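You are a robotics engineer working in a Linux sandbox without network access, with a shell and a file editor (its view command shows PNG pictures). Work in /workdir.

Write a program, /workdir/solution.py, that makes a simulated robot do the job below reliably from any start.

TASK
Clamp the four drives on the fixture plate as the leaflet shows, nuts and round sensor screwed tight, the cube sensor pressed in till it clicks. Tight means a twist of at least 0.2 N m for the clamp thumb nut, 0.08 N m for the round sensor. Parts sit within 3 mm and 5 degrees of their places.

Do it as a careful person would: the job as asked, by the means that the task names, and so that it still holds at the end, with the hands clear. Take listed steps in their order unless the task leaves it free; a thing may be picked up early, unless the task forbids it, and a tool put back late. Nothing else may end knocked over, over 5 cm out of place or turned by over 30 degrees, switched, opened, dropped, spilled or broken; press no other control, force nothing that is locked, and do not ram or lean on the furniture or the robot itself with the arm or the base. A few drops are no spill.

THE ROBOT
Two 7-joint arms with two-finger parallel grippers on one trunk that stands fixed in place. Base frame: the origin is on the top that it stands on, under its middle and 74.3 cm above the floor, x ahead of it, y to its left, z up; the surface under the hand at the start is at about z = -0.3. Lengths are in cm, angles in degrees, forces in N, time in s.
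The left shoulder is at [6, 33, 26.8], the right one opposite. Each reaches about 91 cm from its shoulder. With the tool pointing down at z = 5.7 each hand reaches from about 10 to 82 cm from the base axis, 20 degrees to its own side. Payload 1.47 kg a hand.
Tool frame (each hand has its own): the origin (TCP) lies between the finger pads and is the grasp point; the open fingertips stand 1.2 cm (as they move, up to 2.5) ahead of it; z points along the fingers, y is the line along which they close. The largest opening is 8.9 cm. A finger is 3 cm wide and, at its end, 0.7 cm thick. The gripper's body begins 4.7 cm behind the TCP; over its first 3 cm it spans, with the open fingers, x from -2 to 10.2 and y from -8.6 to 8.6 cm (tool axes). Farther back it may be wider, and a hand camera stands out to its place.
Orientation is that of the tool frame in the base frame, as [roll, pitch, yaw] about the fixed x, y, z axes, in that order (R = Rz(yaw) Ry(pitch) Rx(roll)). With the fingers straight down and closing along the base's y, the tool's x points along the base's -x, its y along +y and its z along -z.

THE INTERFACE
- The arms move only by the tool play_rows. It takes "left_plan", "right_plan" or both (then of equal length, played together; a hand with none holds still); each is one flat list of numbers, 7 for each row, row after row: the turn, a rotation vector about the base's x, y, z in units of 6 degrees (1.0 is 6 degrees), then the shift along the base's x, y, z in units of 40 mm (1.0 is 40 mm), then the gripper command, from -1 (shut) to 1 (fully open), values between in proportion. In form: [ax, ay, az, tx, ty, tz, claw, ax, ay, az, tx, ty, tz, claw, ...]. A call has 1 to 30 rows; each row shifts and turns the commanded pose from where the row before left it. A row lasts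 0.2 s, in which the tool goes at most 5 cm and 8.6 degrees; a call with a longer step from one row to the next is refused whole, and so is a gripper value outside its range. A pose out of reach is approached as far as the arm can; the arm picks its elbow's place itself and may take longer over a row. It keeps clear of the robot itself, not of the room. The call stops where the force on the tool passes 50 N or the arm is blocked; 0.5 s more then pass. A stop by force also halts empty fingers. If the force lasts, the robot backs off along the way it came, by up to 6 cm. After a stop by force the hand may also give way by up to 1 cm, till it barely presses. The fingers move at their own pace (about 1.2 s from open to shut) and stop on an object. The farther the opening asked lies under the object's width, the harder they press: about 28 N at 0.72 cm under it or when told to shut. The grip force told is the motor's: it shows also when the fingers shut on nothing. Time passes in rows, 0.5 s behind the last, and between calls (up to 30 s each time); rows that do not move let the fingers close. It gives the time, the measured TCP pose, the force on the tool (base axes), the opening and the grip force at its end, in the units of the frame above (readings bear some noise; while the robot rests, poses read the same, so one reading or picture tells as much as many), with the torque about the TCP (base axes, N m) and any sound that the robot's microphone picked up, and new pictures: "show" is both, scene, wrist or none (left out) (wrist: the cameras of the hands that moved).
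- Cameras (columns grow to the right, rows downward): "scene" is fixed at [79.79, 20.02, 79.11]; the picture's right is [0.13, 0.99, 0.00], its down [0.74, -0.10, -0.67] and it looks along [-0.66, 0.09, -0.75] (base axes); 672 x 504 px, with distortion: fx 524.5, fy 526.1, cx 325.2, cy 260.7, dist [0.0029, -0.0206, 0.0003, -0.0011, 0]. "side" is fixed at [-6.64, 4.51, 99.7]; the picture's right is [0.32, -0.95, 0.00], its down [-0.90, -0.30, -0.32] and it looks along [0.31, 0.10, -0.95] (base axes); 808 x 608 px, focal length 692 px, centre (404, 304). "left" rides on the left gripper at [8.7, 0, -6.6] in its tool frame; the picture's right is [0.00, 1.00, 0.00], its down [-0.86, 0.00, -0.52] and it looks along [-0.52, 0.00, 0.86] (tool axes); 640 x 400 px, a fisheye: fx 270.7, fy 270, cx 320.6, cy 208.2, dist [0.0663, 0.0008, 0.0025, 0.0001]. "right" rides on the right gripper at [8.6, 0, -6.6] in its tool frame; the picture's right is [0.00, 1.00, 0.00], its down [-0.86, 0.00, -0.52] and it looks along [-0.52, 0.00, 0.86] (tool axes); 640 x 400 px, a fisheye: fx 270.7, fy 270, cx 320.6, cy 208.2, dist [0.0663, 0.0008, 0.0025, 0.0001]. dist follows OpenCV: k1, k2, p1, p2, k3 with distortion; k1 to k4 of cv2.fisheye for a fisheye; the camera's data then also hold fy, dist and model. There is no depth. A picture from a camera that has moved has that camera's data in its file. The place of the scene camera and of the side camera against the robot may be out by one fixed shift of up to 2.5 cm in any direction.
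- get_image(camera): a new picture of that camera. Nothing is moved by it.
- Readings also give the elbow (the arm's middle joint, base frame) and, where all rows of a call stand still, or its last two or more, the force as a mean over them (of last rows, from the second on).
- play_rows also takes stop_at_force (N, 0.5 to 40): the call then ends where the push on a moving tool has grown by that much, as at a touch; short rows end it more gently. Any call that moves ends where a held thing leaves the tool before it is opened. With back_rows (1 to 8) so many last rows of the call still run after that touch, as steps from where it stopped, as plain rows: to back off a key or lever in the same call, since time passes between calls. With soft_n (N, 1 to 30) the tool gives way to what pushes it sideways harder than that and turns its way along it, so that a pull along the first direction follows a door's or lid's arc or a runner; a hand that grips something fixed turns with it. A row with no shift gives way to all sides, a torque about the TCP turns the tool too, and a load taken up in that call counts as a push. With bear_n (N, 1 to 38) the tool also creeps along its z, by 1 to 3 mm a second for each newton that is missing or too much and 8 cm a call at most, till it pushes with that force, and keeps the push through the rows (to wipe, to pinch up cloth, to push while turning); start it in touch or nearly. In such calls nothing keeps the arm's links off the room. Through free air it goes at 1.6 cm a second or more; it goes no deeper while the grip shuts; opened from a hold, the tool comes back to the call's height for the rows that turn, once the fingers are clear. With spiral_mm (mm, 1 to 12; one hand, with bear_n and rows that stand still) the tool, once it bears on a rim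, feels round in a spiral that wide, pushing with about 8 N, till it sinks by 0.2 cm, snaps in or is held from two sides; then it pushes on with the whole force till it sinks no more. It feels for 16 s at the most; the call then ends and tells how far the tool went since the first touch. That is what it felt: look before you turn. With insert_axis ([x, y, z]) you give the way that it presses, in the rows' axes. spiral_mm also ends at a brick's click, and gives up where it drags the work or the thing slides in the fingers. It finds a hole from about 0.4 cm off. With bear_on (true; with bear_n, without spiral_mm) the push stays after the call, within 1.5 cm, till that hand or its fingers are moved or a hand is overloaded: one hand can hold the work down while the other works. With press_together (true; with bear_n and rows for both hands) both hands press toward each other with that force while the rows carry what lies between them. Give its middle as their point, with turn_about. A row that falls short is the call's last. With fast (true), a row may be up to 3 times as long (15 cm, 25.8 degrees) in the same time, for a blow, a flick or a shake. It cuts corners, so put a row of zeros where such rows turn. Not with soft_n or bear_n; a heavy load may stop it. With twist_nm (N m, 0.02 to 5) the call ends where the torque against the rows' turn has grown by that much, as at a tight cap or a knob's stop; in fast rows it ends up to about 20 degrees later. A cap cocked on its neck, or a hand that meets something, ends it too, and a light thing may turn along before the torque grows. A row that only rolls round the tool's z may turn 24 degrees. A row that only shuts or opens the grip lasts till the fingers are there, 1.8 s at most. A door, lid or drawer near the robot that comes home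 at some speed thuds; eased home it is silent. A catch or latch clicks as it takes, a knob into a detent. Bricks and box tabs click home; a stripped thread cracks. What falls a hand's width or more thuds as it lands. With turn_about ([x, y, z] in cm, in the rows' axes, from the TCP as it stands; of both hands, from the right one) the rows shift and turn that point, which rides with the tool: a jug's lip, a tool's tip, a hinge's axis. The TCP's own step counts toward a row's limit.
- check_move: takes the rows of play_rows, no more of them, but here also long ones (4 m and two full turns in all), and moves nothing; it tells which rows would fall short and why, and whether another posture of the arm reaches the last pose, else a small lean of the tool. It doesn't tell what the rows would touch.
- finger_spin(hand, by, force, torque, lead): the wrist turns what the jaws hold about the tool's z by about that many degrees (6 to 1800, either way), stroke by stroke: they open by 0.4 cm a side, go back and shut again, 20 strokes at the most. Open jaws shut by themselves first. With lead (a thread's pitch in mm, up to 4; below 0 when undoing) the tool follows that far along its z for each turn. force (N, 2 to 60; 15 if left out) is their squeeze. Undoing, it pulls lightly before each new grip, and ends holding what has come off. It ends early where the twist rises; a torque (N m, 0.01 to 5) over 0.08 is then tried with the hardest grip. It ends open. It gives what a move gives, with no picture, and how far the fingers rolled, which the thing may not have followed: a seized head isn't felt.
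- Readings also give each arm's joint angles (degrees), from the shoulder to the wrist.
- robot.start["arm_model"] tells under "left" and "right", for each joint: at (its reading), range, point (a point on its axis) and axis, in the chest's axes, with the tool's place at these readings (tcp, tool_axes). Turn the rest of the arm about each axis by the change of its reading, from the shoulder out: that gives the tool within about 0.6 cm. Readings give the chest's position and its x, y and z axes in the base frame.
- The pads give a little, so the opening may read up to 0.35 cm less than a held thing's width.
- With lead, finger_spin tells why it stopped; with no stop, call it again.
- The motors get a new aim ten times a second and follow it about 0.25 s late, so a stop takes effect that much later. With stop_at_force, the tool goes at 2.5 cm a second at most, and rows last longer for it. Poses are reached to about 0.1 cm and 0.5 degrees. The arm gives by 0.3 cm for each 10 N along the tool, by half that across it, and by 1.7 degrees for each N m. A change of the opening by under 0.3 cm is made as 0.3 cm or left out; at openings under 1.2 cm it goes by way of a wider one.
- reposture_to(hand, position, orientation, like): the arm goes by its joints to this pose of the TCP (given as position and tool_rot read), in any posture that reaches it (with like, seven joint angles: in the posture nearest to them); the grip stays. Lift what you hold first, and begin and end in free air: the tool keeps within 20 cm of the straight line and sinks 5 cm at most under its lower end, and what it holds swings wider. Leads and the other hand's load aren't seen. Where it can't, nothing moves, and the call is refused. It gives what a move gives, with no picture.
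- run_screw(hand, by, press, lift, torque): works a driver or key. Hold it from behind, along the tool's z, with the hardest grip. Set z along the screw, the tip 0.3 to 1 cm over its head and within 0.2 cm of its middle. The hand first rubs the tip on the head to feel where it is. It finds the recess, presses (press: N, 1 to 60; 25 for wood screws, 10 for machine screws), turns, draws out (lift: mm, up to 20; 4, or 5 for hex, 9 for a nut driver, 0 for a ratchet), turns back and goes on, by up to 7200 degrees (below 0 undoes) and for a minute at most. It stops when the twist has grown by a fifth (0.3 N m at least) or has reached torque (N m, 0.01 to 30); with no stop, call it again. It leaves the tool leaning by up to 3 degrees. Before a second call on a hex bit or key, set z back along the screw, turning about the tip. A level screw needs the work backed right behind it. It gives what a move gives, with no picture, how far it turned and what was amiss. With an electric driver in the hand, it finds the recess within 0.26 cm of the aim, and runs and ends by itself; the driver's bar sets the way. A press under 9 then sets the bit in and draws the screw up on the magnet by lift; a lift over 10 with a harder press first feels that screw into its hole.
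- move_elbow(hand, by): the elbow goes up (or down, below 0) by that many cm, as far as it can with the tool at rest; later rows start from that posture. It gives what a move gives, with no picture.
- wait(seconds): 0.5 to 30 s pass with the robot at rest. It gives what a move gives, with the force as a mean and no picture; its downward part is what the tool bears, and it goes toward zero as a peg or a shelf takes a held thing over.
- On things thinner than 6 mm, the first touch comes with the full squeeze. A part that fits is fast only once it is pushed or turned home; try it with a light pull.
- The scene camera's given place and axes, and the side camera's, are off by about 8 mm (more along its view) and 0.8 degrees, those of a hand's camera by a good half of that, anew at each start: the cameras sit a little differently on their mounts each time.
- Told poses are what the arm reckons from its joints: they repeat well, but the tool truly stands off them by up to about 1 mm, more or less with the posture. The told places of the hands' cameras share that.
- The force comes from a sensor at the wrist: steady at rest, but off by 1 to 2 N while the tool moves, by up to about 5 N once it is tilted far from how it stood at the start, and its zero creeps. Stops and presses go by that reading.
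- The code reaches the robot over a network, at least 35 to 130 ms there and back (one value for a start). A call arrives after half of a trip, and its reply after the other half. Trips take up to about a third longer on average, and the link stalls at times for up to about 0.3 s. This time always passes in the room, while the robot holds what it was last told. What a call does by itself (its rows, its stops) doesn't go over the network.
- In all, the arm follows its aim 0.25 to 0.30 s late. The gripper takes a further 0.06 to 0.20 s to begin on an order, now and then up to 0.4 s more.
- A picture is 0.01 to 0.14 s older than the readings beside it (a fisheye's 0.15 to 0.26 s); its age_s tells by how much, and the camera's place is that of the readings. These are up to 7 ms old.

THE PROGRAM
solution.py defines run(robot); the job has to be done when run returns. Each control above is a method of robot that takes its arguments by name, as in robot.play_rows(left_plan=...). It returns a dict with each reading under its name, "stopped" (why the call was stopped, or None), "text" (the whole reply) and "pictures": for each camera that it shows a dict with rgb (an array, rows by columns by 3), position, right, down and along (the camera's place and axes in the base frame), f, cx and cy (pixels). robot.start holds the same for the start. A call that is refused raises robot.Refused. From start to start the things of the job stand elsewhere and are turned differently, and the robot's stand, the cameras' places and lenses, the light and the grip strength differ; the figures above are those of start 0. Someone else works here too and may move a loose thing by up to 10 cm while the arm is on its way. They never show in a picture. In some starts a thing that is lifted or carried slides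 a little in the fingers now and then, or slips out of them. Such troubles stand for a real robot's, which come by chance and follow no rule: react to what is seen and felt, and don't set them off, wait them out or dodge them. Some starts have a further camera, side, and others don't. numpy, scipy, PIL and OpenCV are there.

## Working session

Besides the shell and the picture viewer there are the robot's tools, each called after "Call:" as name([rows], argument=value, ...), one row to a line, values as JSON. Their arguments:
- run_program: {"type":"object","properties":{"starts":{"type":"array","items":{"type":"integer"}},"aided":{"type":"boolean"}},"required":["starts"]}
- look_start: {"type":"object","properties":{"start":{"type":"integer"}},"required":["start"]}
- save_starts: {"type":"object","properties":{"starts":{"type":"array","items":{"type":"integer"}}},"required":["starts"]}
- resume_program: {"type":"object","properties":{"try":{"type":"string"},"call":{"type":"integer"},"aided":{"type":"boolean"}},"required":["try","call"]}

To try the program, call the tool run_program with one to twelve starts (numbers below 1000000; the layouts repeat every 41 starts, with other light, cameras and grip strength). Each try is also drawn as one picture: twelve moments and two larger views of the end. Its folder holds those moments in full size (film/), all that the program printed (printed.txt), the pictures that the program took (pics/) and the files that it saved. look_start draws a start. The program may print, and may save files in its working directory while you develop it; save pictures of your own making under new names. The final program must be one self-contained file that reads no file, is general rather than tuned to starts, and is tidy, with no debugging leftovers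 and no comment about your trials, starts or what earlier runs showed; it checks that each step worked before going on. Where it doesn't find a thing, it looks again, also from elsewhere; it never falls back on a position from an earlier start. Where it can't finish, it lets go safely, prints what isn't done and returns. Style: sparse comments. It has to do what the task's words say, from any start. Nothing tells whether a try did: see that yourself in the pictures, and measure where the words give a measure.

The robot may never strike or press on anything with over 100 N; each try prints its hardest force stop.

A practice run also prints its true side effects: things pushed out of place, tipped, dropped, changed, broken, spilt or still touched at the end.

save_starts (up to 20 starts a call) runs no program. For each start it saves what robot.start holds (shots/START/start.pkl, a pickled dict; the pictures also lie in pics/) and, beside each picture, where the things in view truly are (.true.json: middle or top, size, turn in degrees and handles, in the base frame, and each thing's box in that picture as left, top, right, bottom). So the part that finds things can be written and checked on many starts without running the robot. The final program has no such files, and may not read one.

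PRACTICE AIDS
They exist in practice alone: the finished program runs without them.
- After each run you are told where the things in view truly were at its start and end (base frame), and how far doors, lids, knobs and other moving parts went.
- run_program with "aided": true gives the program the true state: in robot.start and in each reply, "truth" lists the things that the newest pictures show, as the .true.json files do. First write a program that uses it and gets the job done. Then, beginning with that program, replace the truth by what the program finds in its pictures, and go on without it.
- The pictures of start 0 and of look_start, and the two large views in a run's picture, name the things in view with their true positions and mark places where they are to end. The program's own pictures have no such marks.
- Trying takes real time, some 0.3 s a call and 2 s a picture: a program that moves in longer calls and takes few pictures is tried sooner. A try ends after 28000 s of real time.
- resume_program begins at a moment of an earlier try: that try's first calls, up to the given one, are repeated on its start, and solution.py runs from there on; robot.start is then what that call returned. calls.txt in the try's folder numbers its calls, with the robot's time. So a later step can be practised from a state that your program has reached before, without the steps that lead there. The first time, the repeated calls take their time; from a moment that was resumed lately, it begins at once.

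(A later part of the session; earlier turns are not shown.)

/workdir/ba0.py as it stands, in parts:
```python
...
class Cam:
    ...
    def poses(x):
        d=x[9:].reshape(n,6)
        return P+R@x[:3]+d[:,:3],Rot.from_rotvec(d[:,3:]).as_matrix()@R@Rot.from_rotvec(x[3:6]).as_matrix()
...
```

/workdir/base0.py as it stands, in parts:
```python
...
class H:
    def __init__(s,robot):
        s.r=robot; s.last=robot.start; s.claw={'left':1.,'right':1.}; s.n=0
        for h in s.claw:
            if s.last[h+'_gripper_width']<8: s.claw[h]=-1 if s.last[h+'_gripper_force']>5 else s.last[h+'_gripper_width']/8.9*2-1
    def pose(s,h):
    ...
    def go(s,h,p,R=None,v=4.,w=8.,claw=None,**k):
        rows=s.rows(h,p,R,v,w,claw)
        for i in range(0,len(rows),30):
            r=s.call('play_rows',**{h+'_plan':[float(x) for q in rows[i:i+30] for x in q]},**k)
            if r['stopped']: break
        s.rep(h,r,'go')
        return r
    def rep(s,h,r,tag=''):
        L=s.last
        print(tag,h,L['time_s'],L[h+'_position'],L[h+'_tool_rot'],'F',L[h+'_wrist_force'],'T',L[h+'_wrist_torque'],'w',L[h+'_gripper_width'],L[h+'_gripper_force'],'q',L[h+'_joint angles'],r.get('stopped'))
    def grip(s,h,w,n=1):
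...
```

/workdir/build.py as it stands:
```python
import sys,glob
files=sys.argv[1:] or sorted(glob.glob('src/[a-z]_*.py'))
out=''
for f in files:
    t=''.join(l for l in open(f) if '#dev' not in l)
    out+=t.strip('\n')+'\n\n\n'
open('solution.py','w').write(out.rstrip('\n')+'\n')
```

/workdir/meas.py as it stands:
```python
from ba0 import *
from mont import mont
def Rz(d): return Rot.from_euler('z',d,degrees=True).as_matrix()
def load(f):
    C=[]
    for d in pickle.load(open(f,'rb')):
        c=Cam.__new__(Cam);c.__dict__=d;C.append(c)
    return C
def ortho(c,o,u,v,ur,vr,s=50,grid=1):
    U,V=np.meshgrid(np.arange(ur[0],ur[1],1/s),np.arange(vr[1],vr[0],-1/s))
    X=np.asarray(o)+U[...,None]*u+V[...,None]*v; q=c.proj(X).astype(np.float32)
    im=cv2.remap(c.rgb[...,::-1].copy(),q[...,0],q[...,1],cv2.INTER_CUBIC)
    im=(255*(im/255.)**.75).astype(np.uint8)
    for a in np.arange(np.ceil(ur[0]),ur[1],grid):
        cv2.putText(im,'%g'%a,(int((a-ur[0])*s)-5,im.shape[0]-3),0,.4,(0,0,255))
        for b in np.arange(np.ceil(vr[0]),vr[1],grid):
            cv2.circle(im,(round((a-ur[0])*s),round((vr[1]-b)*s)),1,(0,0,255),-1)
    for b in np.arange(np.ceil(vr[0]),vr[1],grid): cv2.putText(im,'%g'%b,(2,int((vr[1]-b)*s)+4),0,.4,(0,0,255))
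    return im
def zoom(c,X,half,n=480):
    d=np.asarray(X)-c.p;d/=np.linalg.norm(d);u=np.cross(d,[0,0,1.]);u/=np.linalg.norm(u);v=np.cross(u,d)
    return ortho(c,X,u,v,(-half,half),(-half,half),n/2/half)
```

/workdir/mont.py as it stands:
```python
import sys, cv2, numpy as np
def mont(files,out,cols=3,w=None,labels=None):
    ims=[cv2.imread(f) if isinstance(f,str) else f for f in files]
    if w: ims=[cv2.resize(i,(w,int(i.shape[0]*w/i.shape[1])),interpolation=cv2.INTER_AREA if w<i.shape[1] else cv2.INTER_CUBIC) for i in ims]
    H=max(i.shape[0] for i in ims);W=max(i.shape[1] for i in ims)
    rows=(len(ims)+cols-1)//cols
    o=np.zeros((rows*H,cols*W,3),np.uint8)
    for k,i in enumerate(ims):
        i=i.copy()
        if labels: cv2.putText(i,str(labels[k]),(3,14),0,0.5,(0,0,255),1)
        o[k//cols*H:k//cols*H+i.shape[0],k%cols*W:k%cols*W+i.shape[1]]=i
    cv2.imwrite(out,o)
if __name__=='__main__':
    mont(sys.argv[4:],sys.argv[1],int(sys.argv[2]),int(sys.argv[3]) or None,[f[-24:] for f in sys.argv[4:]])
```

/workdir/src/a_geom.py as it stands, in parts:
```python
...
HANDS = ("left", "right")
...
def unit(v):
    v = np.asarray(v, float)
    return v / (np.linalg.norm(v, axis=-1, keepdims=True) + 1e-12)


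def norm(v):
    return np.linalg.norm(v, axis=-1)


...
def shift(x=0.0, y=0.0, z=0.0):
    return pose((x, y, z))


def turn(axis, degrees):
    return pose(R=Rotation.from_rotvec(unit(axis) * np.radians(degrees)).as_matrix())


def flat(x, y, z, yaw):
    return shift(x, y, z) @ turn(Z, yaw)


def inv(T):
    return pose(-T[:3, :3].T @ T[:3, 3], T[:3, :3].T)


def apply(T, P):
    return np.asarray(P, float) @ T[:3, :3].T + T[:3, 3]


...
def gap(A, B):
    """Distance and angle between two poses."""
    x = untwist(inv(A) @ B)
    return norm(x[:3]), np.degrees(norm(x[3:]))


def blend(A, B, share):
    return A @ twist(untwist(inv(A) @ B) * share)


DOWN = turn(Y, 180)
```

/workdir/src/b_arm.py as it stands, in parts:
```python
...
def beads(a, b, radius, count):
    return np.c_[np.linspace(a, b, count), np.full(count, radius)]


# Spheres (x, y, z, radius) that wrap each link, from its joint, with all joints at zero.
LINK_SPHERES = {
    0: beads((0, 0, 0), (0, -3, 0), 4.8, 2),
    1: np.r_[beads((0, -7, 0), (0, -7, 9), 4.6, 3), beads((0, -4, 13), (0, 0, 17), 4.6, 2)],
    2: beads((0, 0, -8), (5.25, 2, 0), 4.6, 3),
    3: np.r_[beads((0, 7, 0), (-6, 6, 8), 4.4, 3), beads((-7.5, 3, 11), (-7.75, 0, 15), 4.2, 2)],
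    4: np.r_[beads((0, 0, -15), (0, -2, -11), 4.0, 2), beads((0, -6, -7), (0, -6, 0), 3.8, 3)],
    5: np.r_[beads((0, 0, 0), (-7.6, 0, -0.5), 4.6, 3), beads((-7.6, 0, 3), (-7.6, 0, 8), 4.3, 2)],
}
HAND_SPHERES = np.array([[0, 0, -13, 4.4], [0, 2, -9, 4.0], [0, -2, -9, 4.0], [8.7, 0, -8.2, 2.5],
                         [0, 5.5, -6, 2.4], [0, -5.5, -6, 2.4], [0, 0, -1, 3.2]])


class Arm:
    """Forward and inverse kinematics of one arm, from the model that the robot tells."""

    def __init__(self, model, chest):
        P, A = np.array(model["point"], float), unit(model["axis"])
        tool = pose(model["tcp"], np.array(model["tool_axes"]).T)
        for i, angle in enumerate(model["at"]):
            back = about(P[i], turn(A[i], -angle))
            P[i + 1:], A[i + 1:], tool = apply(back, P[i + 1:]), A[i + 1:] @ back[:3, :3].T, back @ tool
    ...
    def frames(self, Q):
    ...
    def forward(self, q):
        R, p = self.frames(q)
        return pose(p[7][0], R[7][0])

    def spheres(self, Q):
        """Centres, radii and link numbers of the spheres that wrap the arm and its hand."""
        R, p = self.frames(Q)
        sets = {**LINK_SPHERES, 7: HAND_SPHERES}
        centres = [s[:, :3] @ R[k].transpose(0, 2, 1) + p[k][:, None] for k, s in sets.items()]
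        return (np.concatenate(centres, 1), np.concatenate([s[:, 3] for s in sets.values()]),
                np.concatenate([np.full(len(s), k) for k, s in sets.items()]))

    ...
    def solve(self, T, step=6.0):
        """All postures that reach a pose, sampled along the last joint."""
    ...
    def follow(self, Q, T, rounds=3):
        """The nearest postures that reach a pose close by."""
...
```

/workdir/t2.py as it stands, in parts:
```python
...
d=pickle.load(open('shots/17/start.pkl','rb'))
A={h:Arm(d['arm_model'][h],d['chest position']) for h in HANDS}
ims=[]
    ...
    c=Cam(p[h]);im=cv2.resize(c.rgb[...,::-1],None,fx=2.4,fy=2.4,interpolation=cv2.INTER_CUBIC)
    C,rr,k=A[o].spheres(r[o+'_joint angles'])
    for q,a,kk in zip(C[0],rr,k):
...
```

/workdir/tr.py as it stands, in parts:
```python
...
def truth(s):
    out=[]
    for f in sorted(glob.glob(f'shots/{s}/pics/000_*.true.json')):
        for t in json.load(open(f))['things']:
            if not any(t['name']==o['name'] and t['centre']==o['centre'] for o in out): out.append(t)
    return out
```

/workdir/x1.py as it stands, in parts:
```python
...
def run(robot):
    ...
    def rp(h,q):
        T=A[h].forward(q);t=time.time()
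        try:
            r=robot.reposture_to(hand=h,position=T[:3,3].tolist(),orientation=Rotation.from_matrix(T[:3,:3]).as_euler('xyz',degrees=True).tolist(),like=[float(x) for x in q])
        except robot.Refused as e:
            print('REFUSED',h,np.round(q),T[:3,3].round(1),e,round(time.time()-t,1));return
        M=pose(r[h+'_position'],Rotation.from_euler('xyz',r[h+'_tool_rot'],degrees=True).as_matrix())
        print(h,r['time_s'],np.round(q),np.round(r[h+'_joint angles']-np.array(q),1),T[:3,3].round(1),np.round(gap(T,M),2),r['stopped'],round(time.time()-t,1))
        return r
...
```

View /workdir/v/a.png

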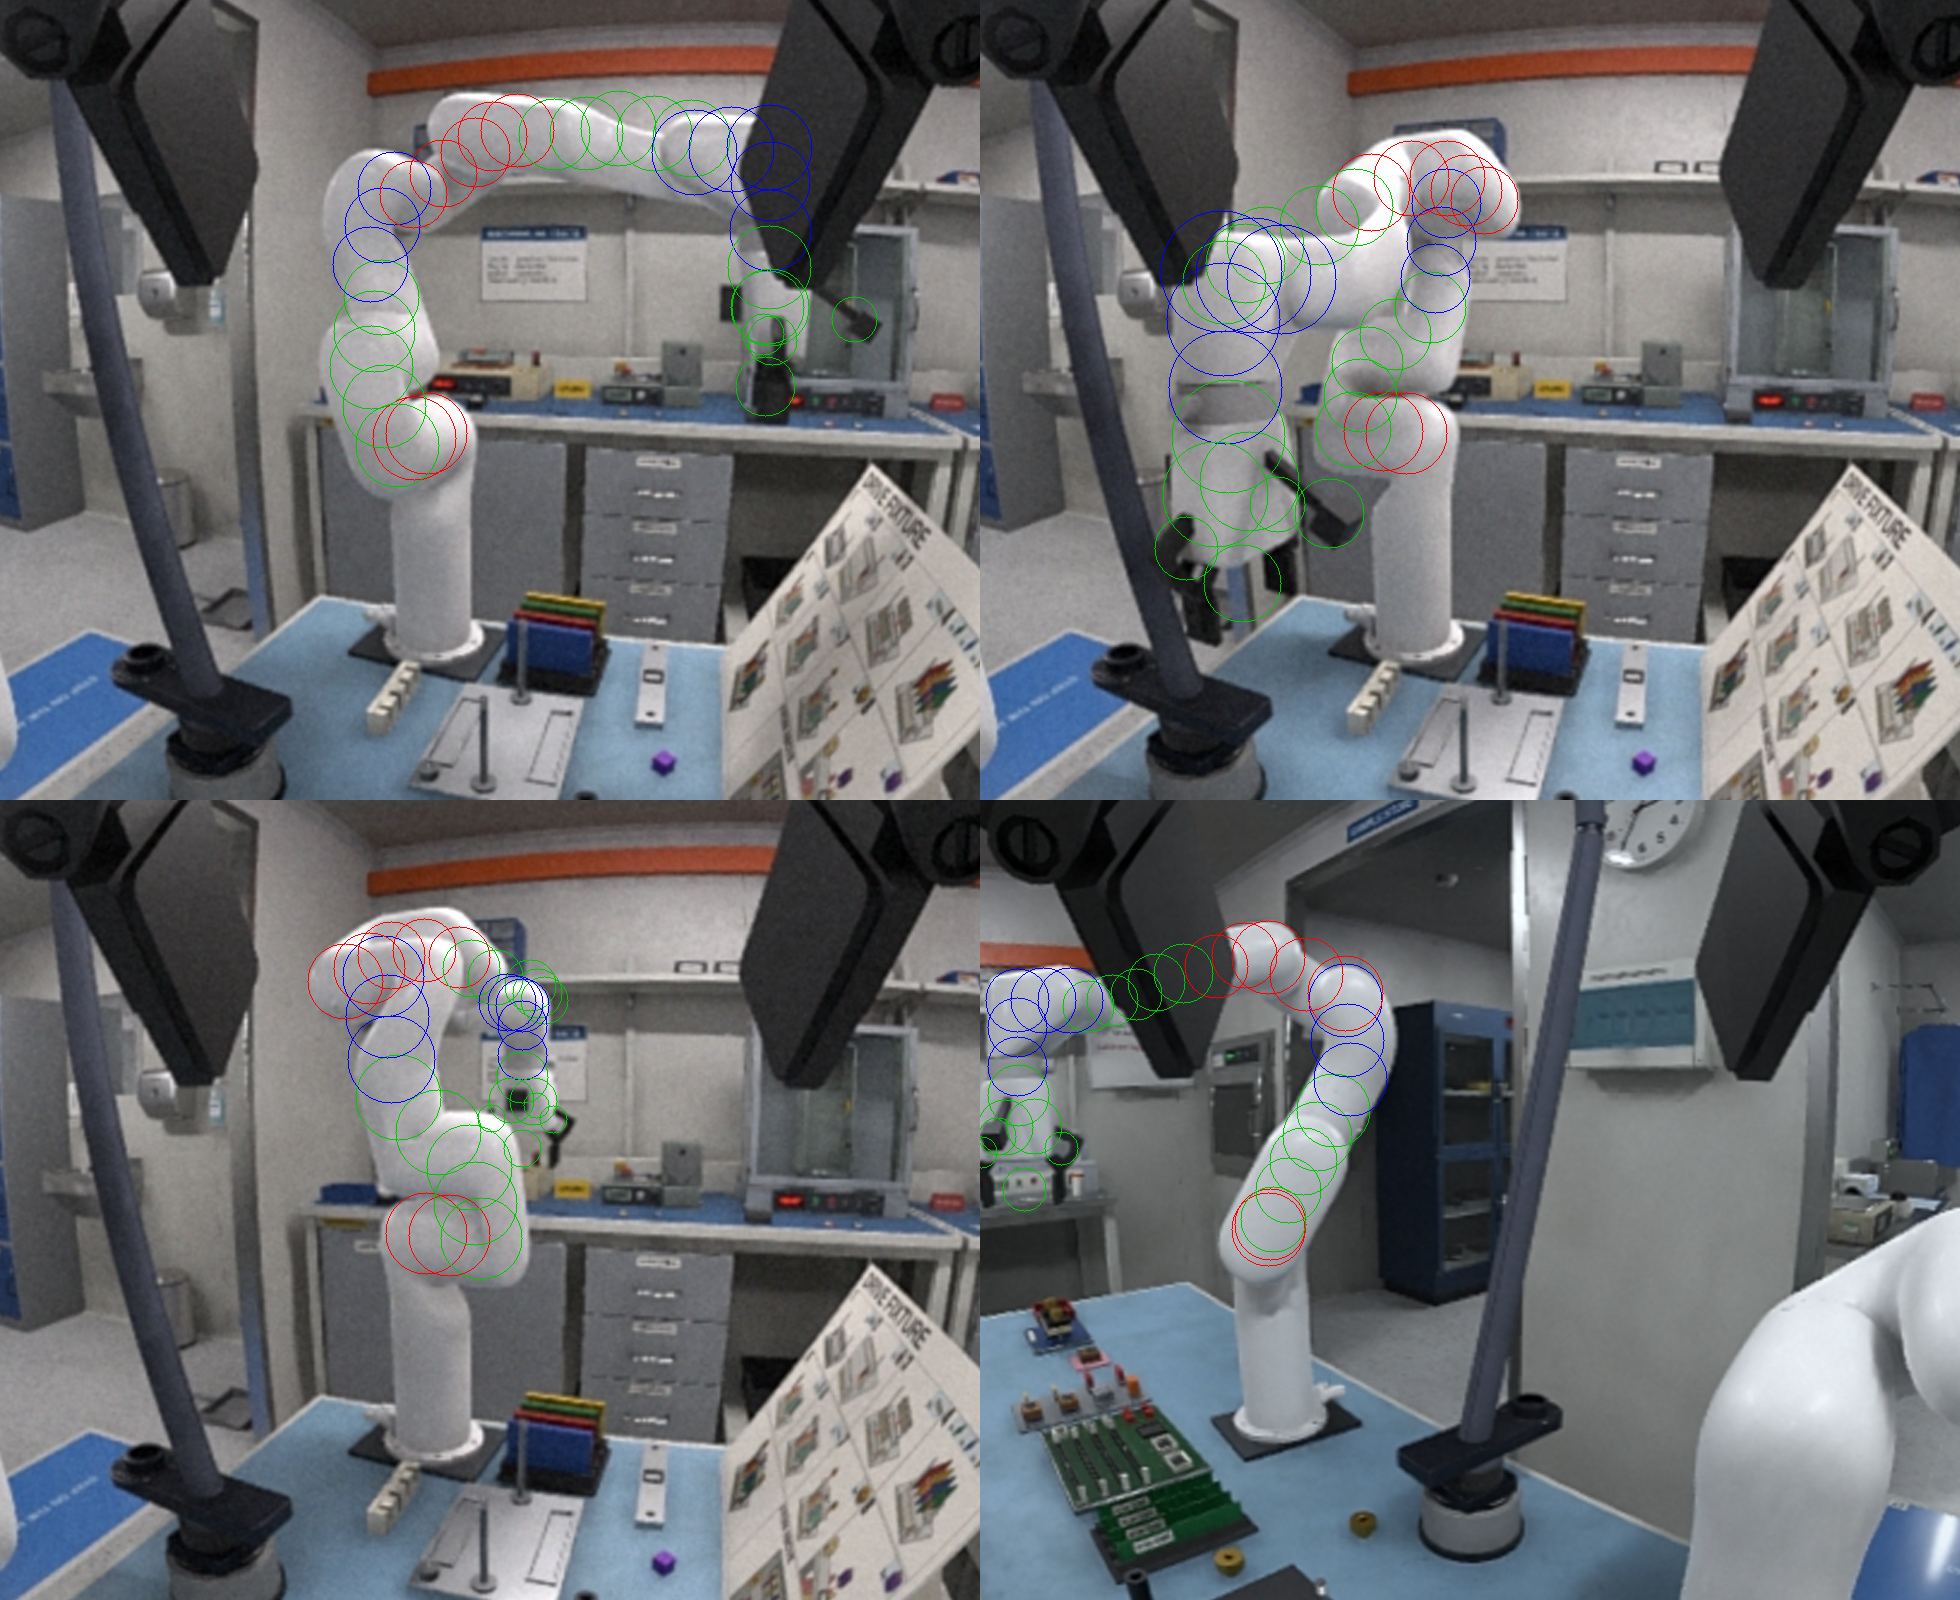

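View /workdir/v/b.png

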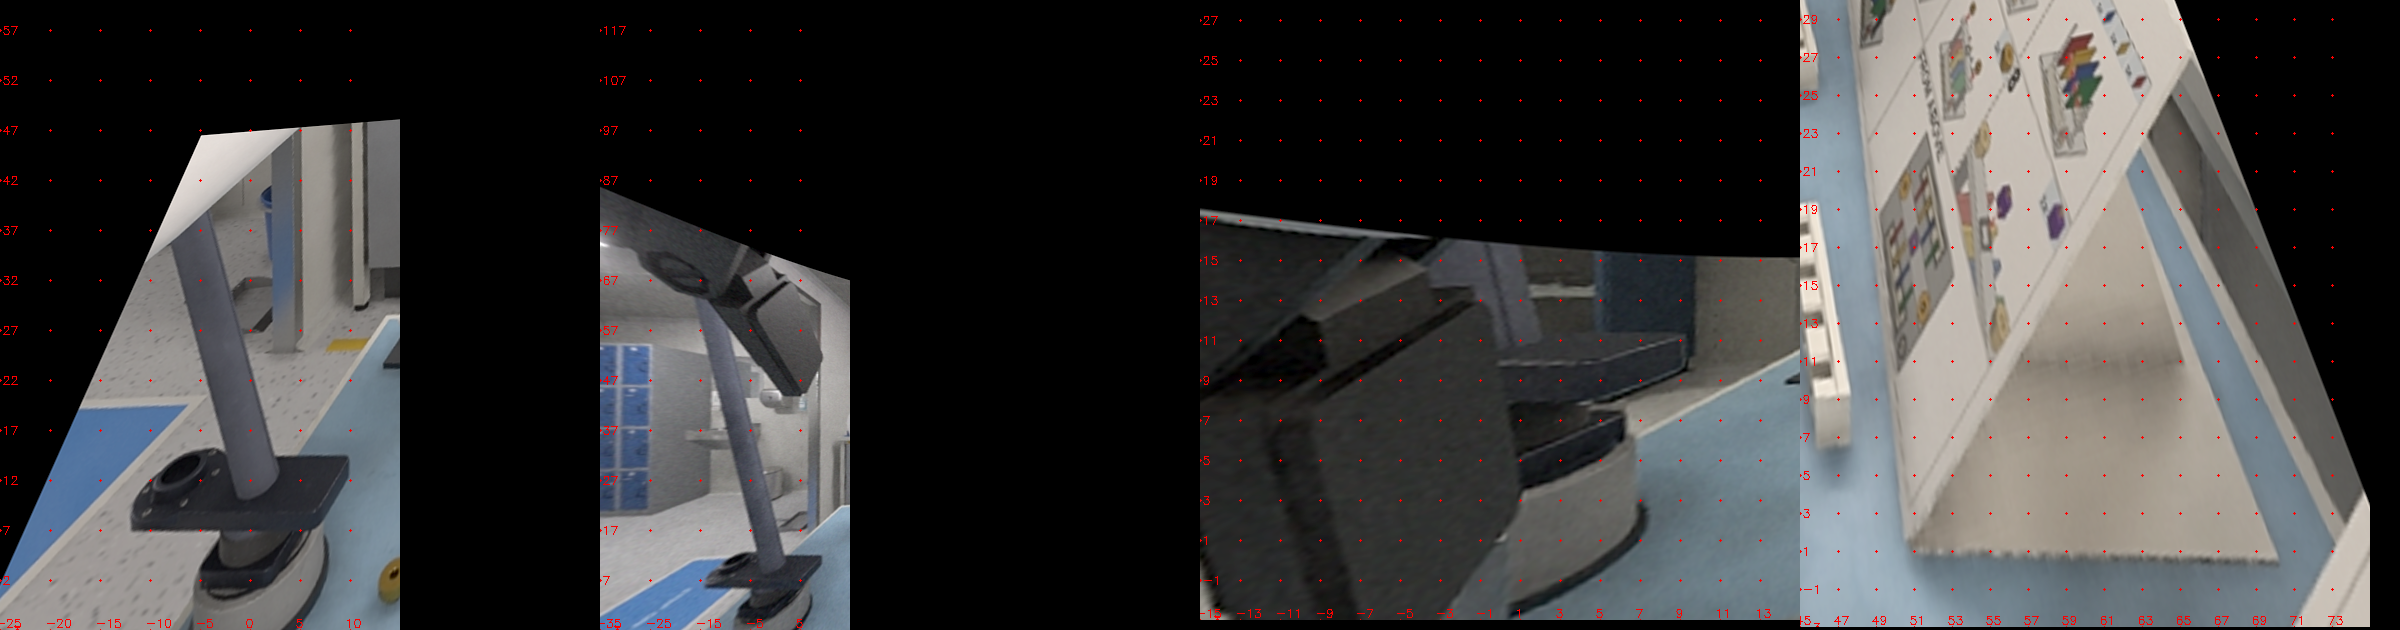

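```bash
cd /workdir
python3 - <<'E'
s=open('/workdir/src/b_arm.py').read()
a=s.index('LINK_SPHERES = {');b=s.index('class Arm')
s=s[:a]+'''LINK_SPHERES = {
    0: beads((0, 0, 0), (0, -3, 0), 5.6, 2),
    1: np.r_[beads((0, -7, 0), (0, -7, 9), 5.3, 3), beads((0, -3, 12), (0, 0, 16), 5.3, 2)],
    2: np.r_[beads((0, 0, -8), (3, 0, -2), 5.0, 2), beads((5.25, 0, 0), (5.25, 3, 0), 5.0, 2)],
    3: np.r_[beads((0, 7, 0), (-6, 6, 8), 4.7, 3), beads((-7.75, 1, 10), (-7.75, 0, 15), 4.7, 2)],
    4: np.r_[beads((0, 0, -15), (0, -2, -11), 4.4, 2), beads((0, -6, -7), (0, -6, 0), 3.9, 3)],
    5: np.r_[beads((0, 0, 0), (-7.6, 0, -0.5), 4.7, 3), beads((-7.6, 0, 3), (-7.6, 0, 8), 4.4, 2)],
}
HAND_SPHERES = np.array([[0, 0, -13, 4.8], [0, 2, -8.5, 4.0], [0, -2, -8.5, 4.0], [8.7, 0, -8.2, 2.6],
                         [0, 6, -5.5, 2.6], [0, -6, -5.5, 2.6], [0, 0, -0.5, 3.3]])


'''+s[b:]
open('/workdir/src/b_arm.py','w').write(s)
E
cat > src/c_shapes.py <<'E'
from b_arm import *  #dev


# ---------------------------------------------------------------- shapes of the parts

class Solid:
    """A convex piece between two polygons with equally many corners."""

    def __init__(self, low, high, paint, drawn="all"):
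        self.low, self.high = low, high = np.asarray(low, float), np.asarray(high, float)
        self.paint, self.drawn = paint, drawn
        self.centre = np.r_[low, high].mean(0)
        self.radius = norm(np.r_[low, high] - self.centre).max()
        lid = np.cross(low[1] - low[0], low[2] - low[1])
        normals = unit(np.r_[np.cross(np.roll(low, -1, 0) - low, high - low), [lid, lid]])
        points = np.r_[low, low[:1], high[:1]]
        self.normals = normals * np.sign(((points - self.centre) * normals).sum(1))[:, None]
        self.levels = (self.normals * points).sum(1)

    def moved(self, T):
        return Solid(apply(T, self.low), apply(T, self.high), self.paint, self.drawn)

    def holds(self, P):
        return (P @ self.normals.T <= self.levels).all(1)

    def hides(self, P, eye):
        sight = eye - P
        hidden = norm(np.cross(unit(sight), self.centre - P)) < self.radius
        room, rate = self.levels - P[hidden] @ self.normals.T - 0.01, sight[hidden] @ self.normals.T + 1e-9
        enter = np.where(rate < 0, room / rate, 0).max(1, initial=0)
        leave = np.where(rate > 0, room / rate, 1).min(1, initial=1)
        hidden[hidden] = enter < leave
        return hidden

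    def edges(self):
        n, N = len(self.low), self.normals
        for i in range(n if self.drawn else 0):
            yield self.high[i], self.high[(i + 1) % n], N[i], N[-1]
            if self.drawn != "top":
                yield self.low[i], self.high[i], N[i], N[(i - 1) % n]
            if self.drawn == "all":
                yield self.low[i], self.low[(i + 1) % n], N[i], N[-2]

    def skin(self, spacing):
        """Scattered points of the surface and their normals."""
        a, b, c, d = self.low, np.roll(self.low, -1, 0), np.roll(self.high, -1, 0), self.high
        triangles = np.concatenate([np.stack(np.broadcast_arrays(*t), 1)
                                    for t in ((a, b, c), (a, c, d), (a, b, a.mean(0)), (c, d, d.mean(0)))])
        normals = np.r_[self.normals[:-2], self.normals[:-2], np.repeat(self.normals[-2:], len(a), 0)]
        area = np.cumsum(norm(np.cross(triangles[:, 1] - triangles[:, 0], triangles[:, 2] - triangles[:, 0]))) / 2
        index = np.searchsorted(area, np.arange(0, area[-1], spacing ** 2))
        shares = np.random.default_rng(0).dirichlet([1, 1, 1], len(index))
        return np.einsum("nk,nkj->nj", shares, triangles[index]), normals[index]


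def prism(outline, z0, z1, paint, drawn="all"):
    outline = np.asarray(outline, float)
    return Solid(*(np.c_[outline, np.full(len(outline), z)] for z in (z0, z1)), paint, drawn)


def block(x0, x1, y0, y1, z0, z1, paint, drawn="all"):
    return prism([(x0, y0), (x1, y0), (x1, y1), (x0, y1)], z0, z1, paint, drawn)


def rod(radius, z0, z1, paint, drawn="all", at=(0, 0), sides=32):
    angles = np.arange(sides) * 2 * np.pi / sides
    return prism(radius * np.c_[np.cos(angles), np.sin(angles)] + at, z0, z1, paint, drawn)


def rail(axis, start, end, profile, paint):
    """A profile drawn out along x (axis 0) or y (axis 1)."""
    return Solid(*(np.insert(np.array(profile, float), axis, v, 1) for v in (start, end)), paint)


class Shape:
    """Edge and surface samples of a part, and the coarse bodies (centre, half size, round) that bound it."""

    def __init__(self, solids, spacing, bodies=None, is_round=False):
        self.solids, self.spacing, self.is_round = solids, spacing, is_round
        self.corners = np.concatenate([np.r_[s.low, s.high] for s in solids])
        low, high = self.corners.min(0), self.corners.max(0)
        self.centre, self.half = (low + high) / 2, (high - low) / 2
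        self.bodies = bodies or [(self.centre, self.half, is_round)]
        rows, paints, skins, skin_paints = [], [], [], []
        for solid in solids:
            others = [s for s in solids if s is not solid]
            for a, b, n1, n2 in solid.edges():
                count = max(1, round(norm(b - a) / spacing))
                P = a + np.outer((np.arange(count) + 0.5) / count, b - a)
                P = P[~self.seam(P, n1, n2, [s for s in others if s.paint == solid.paint])]
                rows += [(*p, *((b - a) / count), *n1, *n2) for p in P]
                paints += [solid.paint] * len(P)
            P, N = solid.skin(1.6 * spacing)
            bare = ~np.any([s.holds(P + 0.004 * N) for s in others] + [np.zeros(len(P), bool)], 0)
            skins.append(np.c_[P, N][bare])
            skin_paints += [solid.paint] * bare.sum()
        self.points, self.steps, self.n1, self.n2 = np.split(np.array(rows), 4, 1)
        self.smooth = (self.n1 * self.n2).sum(1) > 0.9
        self.skin, self.skin_normals = np.split(np.concatenate(skins), 2, 1)
        self.paints, self.skin_paints = np.array(paints), np.array(skin_paints)

    @staticmethod
    def seam(P, n1, n2, others):
        """Where a face runs on flush into another piece, so that no edge shows."""
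        def inside(offset):
            return np.any([s.holds(P + 0.02 * offset) for s in others] + [np.zeros(len(P), bool)], 0)
        return (inside(n1 - n2) | inside(n2 - n1)) & ~inside(n1 + n2)

    def hides(self, P, eye):
        hidden = np.zeros(len(P), bool)
        near = norm(np.cross(unit(eye - P), self.centre - P)) < norm(self.half)
        if near.any():
            hidden[near] = np.any([s.hides(P[near], eye) for s in self.solids], 0)
        return hidden


PLATE_TOP, STUD_X, STUD_TOP, COLLAR_TOP = 0.8, 7.2, 11.25, 1.3
BOSS, BOSS_TOP, BOSS_STUD_TOP = (7.4, -5.2), 2.0, 2.5
POCKET_Y, RIM_TOP = 4.8, 1.2
SLOTS, SLOT_FLOOR = (-3.9, -1.3, 1.3, 3.9), 0.8
SLEEVE_LENGTH, BAR_THICKNESS, CLIP_TOP = 7.33, 1.2, 1.6
BOARD_TOP, PEGS = 0.6, ((-2.8, 6.2), (2.8, 6.2))
# The leaflet's order, toward the round sensor.
DRIVES = ("red", "yellow", "blue", "green")


def plate_shape():
    solids = [block(-9, 9, -6.8, 6.8, 0, PLATE_TOP, "pale", "top"), rod(1.0, PLATE_TOP, BOSS_TOP, "steel", at=BOSS),
              rod(0.25, BOSS_TOP, BOSS_STUD_TOP, "steel", "", BOSS, 8)]
    bodies = [((0, 0, RIM_TOP / 2), (9, 6.8, RIM_TOP / 2), False), ((*BOSS, 1), (1, 1, 1), True)]
    for side in (-1, 1):
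        at = (side * STUD_X, 0)
        solids += [rod(1.2, PLATE_TOP, COLLAR_TOP, "steel", at=at), rod(0.4, COLLAR_TOP, STUD_TOP, "steel", "upper", at)]
        bodies.append(((*at, STUD_TOP / 2), (0.4, 0.4, STUD_TOP / 2), True))
        for axis, length, inner in ((0, 5.75, 1.05), (1, 1.45, 5.35)):
            profile = np.array([(0, PLATE_TOP), (0.4, PLATE_TOP), (0.4, RIM_TOP), (0.15, RIM_TOP), (0, RIM_TOP - 0.15)])
            wall = rail(axis, -length, length, profile + [inner, 0], "steel")
            solids += [wall.moved(flat(0, side * POCKET_Y, 0, yaw)) for yaw in (0, 180)]
    return Shape(solids, 0.25, bodies)


def comb_shape():
    solids = [rail(0, -5.3, 5.3, [(-1, 0), (-0.25, 0), (-0.25, 2.8), (-0.45, 3), (-1, 3)], "cream"),
              block(-5.3, 5.3, -0.25, 1, 0, SLOT_FLOOR, "cream")]
    for x in (-2.6, 0, 2.6):
        tooth = np.array([(-0.88, SLOT_FLOOR), (0.88, SLOT_FLOOR), (0.88, 2.8), (0.68, 3), (-0.68, 3), (-0.88, 2.8)])
        solids.append(rail(1, -0.25, 1, tooth + [x, 0], "cream"))
    for side in (-1, 1):
        tooth = np.array([(4.32, SLOT_FLOOR), (5.3, SLOT_FLOOR), (5.3, 3), (4.52, 3), (4.32, 2.8)])
        solids.append(rail(1, -0.25, 1, tooth * [side, 1], "cream"))
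    return Shape(solids, 0.2)


def bar_shape():
    top = BAR_THICKNESS
    wall = rail(0, -1.13, 1.13, [(0.83, top), (1.13, top), (1.13, CLIP_TOP), (0.83, CLIP_TOP)], "dark")
    return Shape([block(-8.6, 8.6, -1.5, 1.5, top - 0.03, top, "pale", "top"),
                  block(-8.6, 8.6, -1.5, 1.5, 0, top - 0.03, "steel", "")]
                 + [rod(0.5, top, top + 0.005, "hole", "top", (x, 0)) for x in (-STUD_X, STUD_X)]
                 + [wall.moved(turn(Z, yaw)) for yaw in (0, 90, 180, 270)], 0.2,
                 [((0, 0, top / 2), (8.6, 1.5, top / 2), False), ((0, 0, CLIP_TOP / 2), (1.13, 1.13, CLIP_TOP / 2), False)])


SHAPES = {
    "plate": plate_shape(),
    "comb": comb_shape(),
    "bar": bar_shape(),
    "sleeve": Shape([rod(0.9, 0, SLEEVE_LENGTH, "black"), rod(0.5, -0.005, SLEEVE_LENGTH + 0.005, "hole")],
                    0.15, is_round=True),
    "nut": Shape([rod(0.8, 0, 0.7, "brass"), rod(1.33, 0.7, 1.9, "brass"), rod(0.42, -0.005, 1.905, "hole")],
                 0.12, is_round=True),
    "round": Shape([rod(0.94, 0, 0.85, "brass", sides=6), rod(0.77, 0.85, 2.5, "steel"), rod(0.8, 1.25, 2.15, "red"),
                    rod(0.26, 2.5, 3.1, "brass", sides=16)], 0.1, is_round=True),
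    "cube": Shape([block(-0.8, 0.8, -0.8, 0.8, 0, 1.6, "purple"), rod(0.26, 1.6, 2.2, "brass", sides=16)], 0.1),
    "board": Shape([block(-5, 5, -9, 9, 0, BOARD_TOP, "dark")], 0.4,
                   [((0, 0, BOARD_TOP / 2), (5, 9, BOARD_TOP / 2), False)] + [((*p, 1.1), (0.4, 0.4, 1.1), True) for p in PEGS]),
    "rack": Shape([block(-5.5, 5.5, -6, 6, 0, 0.6, "dark"), block(-4.8, 4.8, -5.5, 5.5, 0.6, 2.4, "dark", "")], 0.4),
    **{colour: Shape([block(-0.35, 0.35, -5, 5, 0, 7, "brass" if colour == "yellow" else colour)], 0.25)
       for colour in DRIVES},
}

FULL_OPENING = 8.9


def tip_reach(opening):
    """How far the fingertips stand ahead of the TCP; they swing forward as they close."""
    return np.sqrt(5.5 ** 2 - (opening / 2 - 0.9) ** 2) - 3.07


def finger_solids(opening):
    y, z = opening / 2, tip_reach(opening)
    finger = [block(-1.5, 1.5, y, y + 0.7, z - 3.8, z, "dark"), block(-1.3, 1.3, y + 0.7, y + 1.35, z - 4.5, z - 1.2, "dark", ""),
              block(-1.9, 1.9, y - 0.3, y + 6, z - 8, z - 3.7, "dark", "")]
    return finger + [s.moved(turn(Z, 180)) for s in finger]


def shell(low, high, spacing):
    """Points on the faces of a box."""
    axes = [np.linspace(a, b, int(np.ceil((b - a) / spacing)) + 1) for a, b in zip(low, high)]
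    P = np.stack(np.meshgrid(*axes), -1).reshape(-1, 3)
    return P[(np.isclose(P, low) | np.isclose(P, high)).any(1)]


def hand_points(openings):
    """Points on the fingers, and on the rest of the hand, in the tool frame."""
    fingers, links = [], []
    for opening in openings:
        y, z = opening / 2, tip_reach(opening)
        fingers += [shell((-1.45, y, z - 3.8), (1.45, y + 0.7, z - 0.03), 0.7),
                    shell((-1.3, y + 1.35, z - 4.5), (1.3, y + 1.35, z - 1.2), 0.7)]
        links += [shell((-1.5, y + out, z - back), (1.5, y + out, z - back), 0.75)
                  for out, back in ((1.8, 4.5), (2.4, 5.1), (3, 5.7), (3.7, 6), (4.4, 6.3), (5.1, 6.5), (5.1, 7.5))]
    fingers, links = np.concatenate(fingers), np.concatenate(links)
    rest = [links, links * [1, -1, 1], shell((-2.2, -5.3, -8), (2.2, 5.3, -4.7), 1.1),
            shell((-4.3, -5, -16), (3.6, 5, -9), 1.5), shell((7, -1.6, -10), (10.3, 1.6, -6), 1.1),
            np.linspace((4, 0, -13), (7, 0, -9), 5)]
    return np.r_[fingers, fingers * [1, -1, 1]], np.concatenate(rest)
E
cat > src/f_world.py <<'E'
from c_shapes import *  #dev


# ---------------------------------------------------------------- what stands where

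class Part:
    def __init__(self, kind, name):
        self.kind, self.name, self.shape = kind, name, SHAPES[kind]
        self.pose = None
        self.seat = None

    @property
    def centre(self):
        return apply(self.pose, self.shape.centre)


def body_distance(P, half, is_round):
    excess = np.abs(P) - half
    if is_round:
        excess = np.stack([np.hypot(P[..., 0], P[..., 1]) - half[0], excess[..., 2]], -1)
    return norm(np.maximum(excess, 0)) + np.minimum(excess.max(-1), 0)


# The bench is mapped on a grid; rows run along x and columns along y.
CELL = 0.2
GRID_LOW = np.array([-6.0, -36.0])
GRID = np.stack(np.meshgrid(np.arange(-6, 66, CELL), np.arange(-36, 96, CELL), indexing="ij"), -1)
CLUTTER_HEIGHT, LEAFLET_HEIGHT, LEAFLET_LEAN = 4.0, 26.5, 30.0
# The robot's mast and the feet of its arms: pose, half size, round.
ROBOT_BODIES = [(shift(0, 0, 4), (5.6, 5.6, 4.5), True), (shift(-1.8, 0, 9.8), (9.4, 2.8, 1.5), False),
                (shift(0, 0, 11) @ turn(Y, -15.3) @ shift(z=40), (2.4, 2.4, 40), True),
                (shift(-15, 0, 85), (12, 16, 14), False)]
for _y in (-33, 33):
    ROBOT_BODIES += [(shift(6, _y, 11), (5.2, 5.2, 11), True), (shift(5, _y, 0), (8.5, 6.5, 1.2), False)]


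class World:
    """The known parts, the leaflets, and a map of whatever else stands on the bench."""

    def __init__(self):
        self.parts = []
        self.level = -0.5
        self.leaflet = flat(40, 0, 0, 0)
        self.clutter = None

    def placed(self, without=()):
        return [p for p in self.parts if p.pose is not None and p not in without]

    @staticmethod
    def robot_distance(P):
        return np.min([body_distance(apply(inv(T), P), half, r) for T, half, r in ROBOT_BODIES], 0)

    def distance(self, P, without=(), within=6.0):
        """From points to the nearest thing on the bench; exact only up to `within`."""
        height = P[..., 2] - self.level
        lean = np.radians(LEAFLET_LEAN)
        ahead = apply(inv(self.leaflet), P)[..., 0]
        d = np.maximum(height * np.sin(lean) - ahead * np.cos(lean), height - LEAFLET_HEIGHT)
        if self.clutter is None:
            return np.minimum(d, height - STUD_TOP - 1)
        low = height < STUD_TOP + 2 + within
        if not low.any():
            return d
        P, height = P[low], height[low]
        aside = ndimage.map_coordinates(self.clutter, ((P[:, :2] - GRID_LOW) / CELL).T, order=1, mode="nearest")
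        near = np.maximum(aside, height - CLUTTER_HEIGHT)
        for part in self.placed(without):
            close = norm(P - part.centre) < norm(part.shape.half) + within
            if close.any():
                local = apply(inv(part.pose), P[close])
                for centre, half, is_round in part.shape.bodies:
                    near[close] = np.minimum(near[close], body_distance(local - centre, half, is_round))
        d[low] = np.minimum(d[low], near)
        return d
E
cat > src/g_motion.py <<'E'
from f_world import *  #dev


# ---------------------------------------------------------------- moving the arms

class Trouble(Exception):
    """A step did not go as planned."""


class Hand:
    """One arm with its gripper and camera."""

    def __init__(self, robot, name, readings, world):
        self.robot, self.name, self.readings, self.world = robot, name, readings, world
        self.arm = Arm(robot.start["arm_model"][name], np.array(robot.start["chest position"]))
        self.other = None
        self.asked = FULL_OPENING
        self.mount = np.eye(4)
        self.load = None
        self.held = None

    def read(self, key):
        return np.array(self.readings[f"{self.name}_{key}"], float)

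    @property
    def pose(self):
        return pose(self.read("position"), Rotation.from_euler("xyz", self.read("tool_rot"), degrees=True).as_matrix())

    @property
    def joints(self):
        return self.read("joint angles")

    @property
    def opening(self):
        return float(self.read("gripper_width"))

    def call(self, control, **arguments):
        reply = getattr(self.robot, control)(**arguments)
        self.readings.update(reply)
        return reply

    def play(self, steps, **options):
        """Plays rows given as turn (degrees) and shift (cm)."""
        claw = float(np.clip(2 * self.asked / FULL_OPENING - 1, -1, 1))
        rows = np.c_[np.array(steps, float) / [6, 6, 6, 4, 4, 4], np.full(len(steps), claw)]
        for first in range(0, len(rows), 30):
            reply = self.call("play_rows", **{f"{self.name}_plan": rows[first:first + 30].ravel().tolist()}, **options)
            if reply["stopped"]:
                break
        return reply

    def steps_to(self, T, speed=15.0):
        here = self.pose
        step = np.r_[Rotation.from_matrix(T[:3, :3] @ here[:3, :3].T).as_rotvec(degrees=True), T[:3, 3] - here[:3, 3]]
        count = int(np.ceil(max(norm(step[:3]) / 8, norm(step[3:]) / (0.2 * speed), 1)))
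        return [step / count] * count

    def line(self, T, speed=15.0, **options):
        return self.play(self.steps_to(T, speed), **options)

    def grip(self, opening):
        self.asked = opening
        return self.play([np.zeros(6)])

    def rest(self, seconds=0.5):
        self.call("wait", seconds=seconds)
        return self.read("wrist_force")

    def clearance(self, Q, in_transit=False):
        """The least room round the arm in each posture; in transit the hand and its load count in full."""
        C, r, link = self.arm.spheres(Q)
        if in_transit:
            extra = beads((0, -self.opening / 2, 0), (0, self.opening / 2, 0), 2.5, 2)
            if self.load is not None:
                shape = self.load.shape
                P = apply(self.held, shell(shape.centre - shape.half, shape.centre + shape.half, 3.0))
                extra = np.r_[extra, np.c_[P, np.full(len(P), 0.5)]]
            R, p = self.arm.frames(Q)
            C = np.concatenate([C, extra[:, :3] @ R[7].transpose(0, 2, 1) + p[7][:, None]], 1)
            r, link = np.r_[r, extra[:, 3]], np.r_[link, np.full(len(extra), 8)]

        def between(mine, centres, radii):
            return (norm(C[:, mine, None] - centres[:, None]) - r[mine, None] - radii).min((1, 2))

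        out = (link >= 2) & ((link < 7) | in_transit)
        P = C[:, out]
        room = np.minimum(np.minimum(self.world.distance(P), P[..., 2] - self.world.level), self.world.robot_distance(P))
        far, far_radii, _ = self.other.arm.spheres(self.other.joints)
        return np.min([(room - r[out]).min(1), between(link >= 2, far, far_radii) - 1.5,
                       between(link >= 4, C[:, link <= 1], r[link <= 1]) + 0.5,
                       between(link >= 7, C[:, (link == 2) | (link == 3)], r[(link == 2) | (link == 3)])], 0)

    def strain(self, Q):
        """How poor each posture is; infinite where it cannot be used."""
        room, slack = self.clearance(Q), self.arm.slack(Q)
        cost = (2 * np.maximum(0, 4.5 - room) ** 2 + (np.maximum(0, 1 - slack / 25) ** 2).sum(1) * 8
                + (Q[:, 2] / 70) ** 2 + (Q[:, 4] / 90) ** 2 + 10 * np.maximum(0, 1 - np.abs(Q[:, 5]) / 25) ** 2
                + np.maximum(0, (55 - Q[:, 3]) / 8) ** 2)
        return np.where((room > 1.2) & (slack.min(1) > 3), cost, np.inf)

    def postures(self, poses, start=None):
        """Postures at the first pose from which straight moves lead through the others, and their strain."""
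        first = self.arm.solve(poses[0]) if start is None else np.array([start])
        if start is None and len(first):
            strain = self.strain(first)
            first = first[np.argsort(strain)[:min(30, np.isfinite(strain).sum())]]
        if not len(first):
            return first, np.zeros(0)
        Q, passed, reached = first, [first], np.ones(len(first), bool)
        for A, B in zip(poses, poses[1:]):
            distance, angle = gap(A, B)
            count = int(max(distance / 5, angle / 15)) + 1
            for i in range(count):
                Q, ok = self.arm.follow(Q, blend(A, B, (i + 1) / count))
                reached &= ok
                passed.append(Q)
        strain = np.where(reached, self.strain(np.concatenate(passed)).reshape(len(passed), -1).max(0), np.inf)
        return first[np.isfinite(strain)], strain[np.isfinite(strain)]

    def route(self, goal):
        """Postures through which the joints can go straight to a goal, or None."""
        start = self.joints
        need = min(1.5, self.clearance(np.array([start, goal]), True).min() - 0.3)

        def free(a, b):
            return self.clearance(np.linspace(a, b, int(np.abs(a - b).max() / 3) + 3), True).min() > need

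        if free(start, goal):
            return [goal]
        rng = np.random.default_rng(0)
        vias = start + rng.uniform(0, 1, (400, 1)) * (goal - start) + rng.normal(0, 1, (400, 7)) * rng.uniform(5, 50, (400, 1))
        vias = vias[(self.arm.slack(vias).min(1) > 8) & (self.clearance(vias, True) > 4)]
        vias = vias[np.argsort(norm(vias - start) + norm(vias - goal))][:80]
        outs, ins = [], []
        for via in vias:
            leaves, arrives = free(start, via), free(via, goal)
            if leaves and arrives:
                return [via, goal]
            outs += [via] * int(leaves)
            ins += [via] * int(arrives)
        return next(([a, b, goal] for a, b in itertools.product(outs[:10], ins[:10]) if free(a, b)), None)

    def reposture(self, q):
        T = self.arm.forward(q)
        angles = Rotation.from_matrix(T[:3, :3]).as_euler("xyz", degrees=True)
        try:
            self.call("reposture_to", hand=self.name, position=T[:3, 3].tolist(), orientation=angles.tolist(), like=q.tolist())
        except self.robot.Refused:
            return False
        return np.abs(self.joints - q).max() < 15

    def travel(self, poses):
        """Goes through free air to the first pose, in a posture that suits the straight moves through the others."""
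        Q, strain = self.postures(poses)
        for _ in range(5):
            if not len(Q):
                break
            best = Q[np.argmin(strain + np.abs(Q - self.joints).max(1) / 60)]
            route = self.route(best)
            if route and all(self.reposture(q) for q in route):
                return
            unlike = np.abs(Q - best).max(1) > 15
            Q, strain = Q[unlike], strain[unlike]
        raise Trouble(f"the {self.name} arm finds no way to {poses[0][:3, 3].round()}")

    def park(self):
        """Swings the arm out to its own side, clear of the work."""
        goal = np.array([-75, -35, 0, 110, 0, 105, np.clip(self.joints[6], -100, 100)], float)
        if np.abs(self.joints - goal).max() > 15:
            route = self.route(goal)
            if not (route and all(self.reposture(q) for q in route)):
                raise Trouble(f"the {self.name} arm cannot leave the work")
E
cat > dev_log.py <<'E'
import time as _time, pickle as _pickle
_call = Hand.call
def _logged(self, control, **a):
    t=_time.time()
    try: r=_call(self, control, **a)
    except self.robot.Refused as e:
        print('   REFUSED',control,e,np.round(a.get('like',0)),np.round(a.get('position',0),1)); raise
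    DEV['n']+=1
    if control not in('get_image',):
        L=self.readings;h=self.name
        known=('time_s','chest','left_','right_')
        extra=[l for l in r['text'].split('\n') if not l.startswith(known) and 'joints allow' not in l]
        o={k:v for k,v in a.items() if not k.endswith('plan') and k not in('position','orientation','like','hand','seconds')}
        n=len(a.get(h+'_plan',[]))//7
        if control!='wait' or extra or DEV.get('all'):
            print(f"   #{DEV['n']} {L['time_s']} {h[0]} {control[:6]}{n or ''} {o or ''} p{L[h+'_position']} r{L[h+'_tool_rot']} F{L[h+'_wrist_force']} T{L[h+'_wrist_torque']} w{L[h+'_gripper_width']}/{L[h+'_gripper_force']}".replace(', ',','),
              ('q'+str(np.round(L[h+'_joint angles']).astype(int).tolist()).replace(' ','')+' d%.0f'%np.abs(self.joints-a['like']).max()) if control=='reposture_to' else '',r['stopped'] or '',' | '.join(extra))
    return r
DEV={'n':0,'data':[]}
Hand.call=_logged
E
cat > x2.py <<'E'
def camera_pose(x,y,z,yaw,lean=22):
    return flat(x,y,z,yaw)@DOWN@turn(Y,lean)@shift(-8.6,0,6.5)
SURVEY={'left':[(30,62,38,90,22),(34,40,38,-60,22),(42,24,36,170,15),(26,16,36,0,5),(18,12,36,-100,25)],
        'right':[(30,-12,36,-20,10),(42,2,35,175,15),(26,20,37,90,22),(17,-2,34,70,25)]}
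def run(robot):
    R=dict(robot.start);W=World();H={h:Hand(robot,h,R,W) for h in HANDS};H['left'].other=H['right'];H['right'].other=H['left'];D=[]
    for h in ('right','left'):
        a=H[h];a.other.park()
        for i,v in enumerate(SURVEY[h]):
            try: a.travel([camera_pose(*v)])
            except Trouble as e: print(e);continue
            if i==1: a.grip(5)
            elif i==2: a.grip(2)
            elif i==3: a.grip(8.9)
            a.rest();r=a.call('get_image',camera=h)
            D.append(dict(hand=h,pic=r['pictures'][h],tool=a.pose,opening=a.opening,q={k:H[k].joints for k in H},truth=r.get('truth')))
    _pickle.dump(D,open('survey.pkl','wb'))
E
python3 build.py src/[abcfg]_*.py dev_log.py x2.py; time python3 -c "import solution as s; print({k:(len(v.points),len(v.skin)) for k,v in s.SHAPES.items()}, [len(x) for x in s.hand_points([2,3])])"
```

```text
{'plate': (4548, 4048), 'comb': (851, 1343), 'bar': (460, 1577), 'sleeve': (3264, 807), 'nut': (1280, 665), 'round': (1340, 731), 'cube': (320, 639), 'board': (284, 961), 'rack': (236, 903), 'red': (284, 1024), 'yellow': (284, 1024), 'blue': (284, 1024), 'green': (284, 1024)} [500, 609]
real	0m0.795s
user	0m0.768s
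sys	0m0.107s
```

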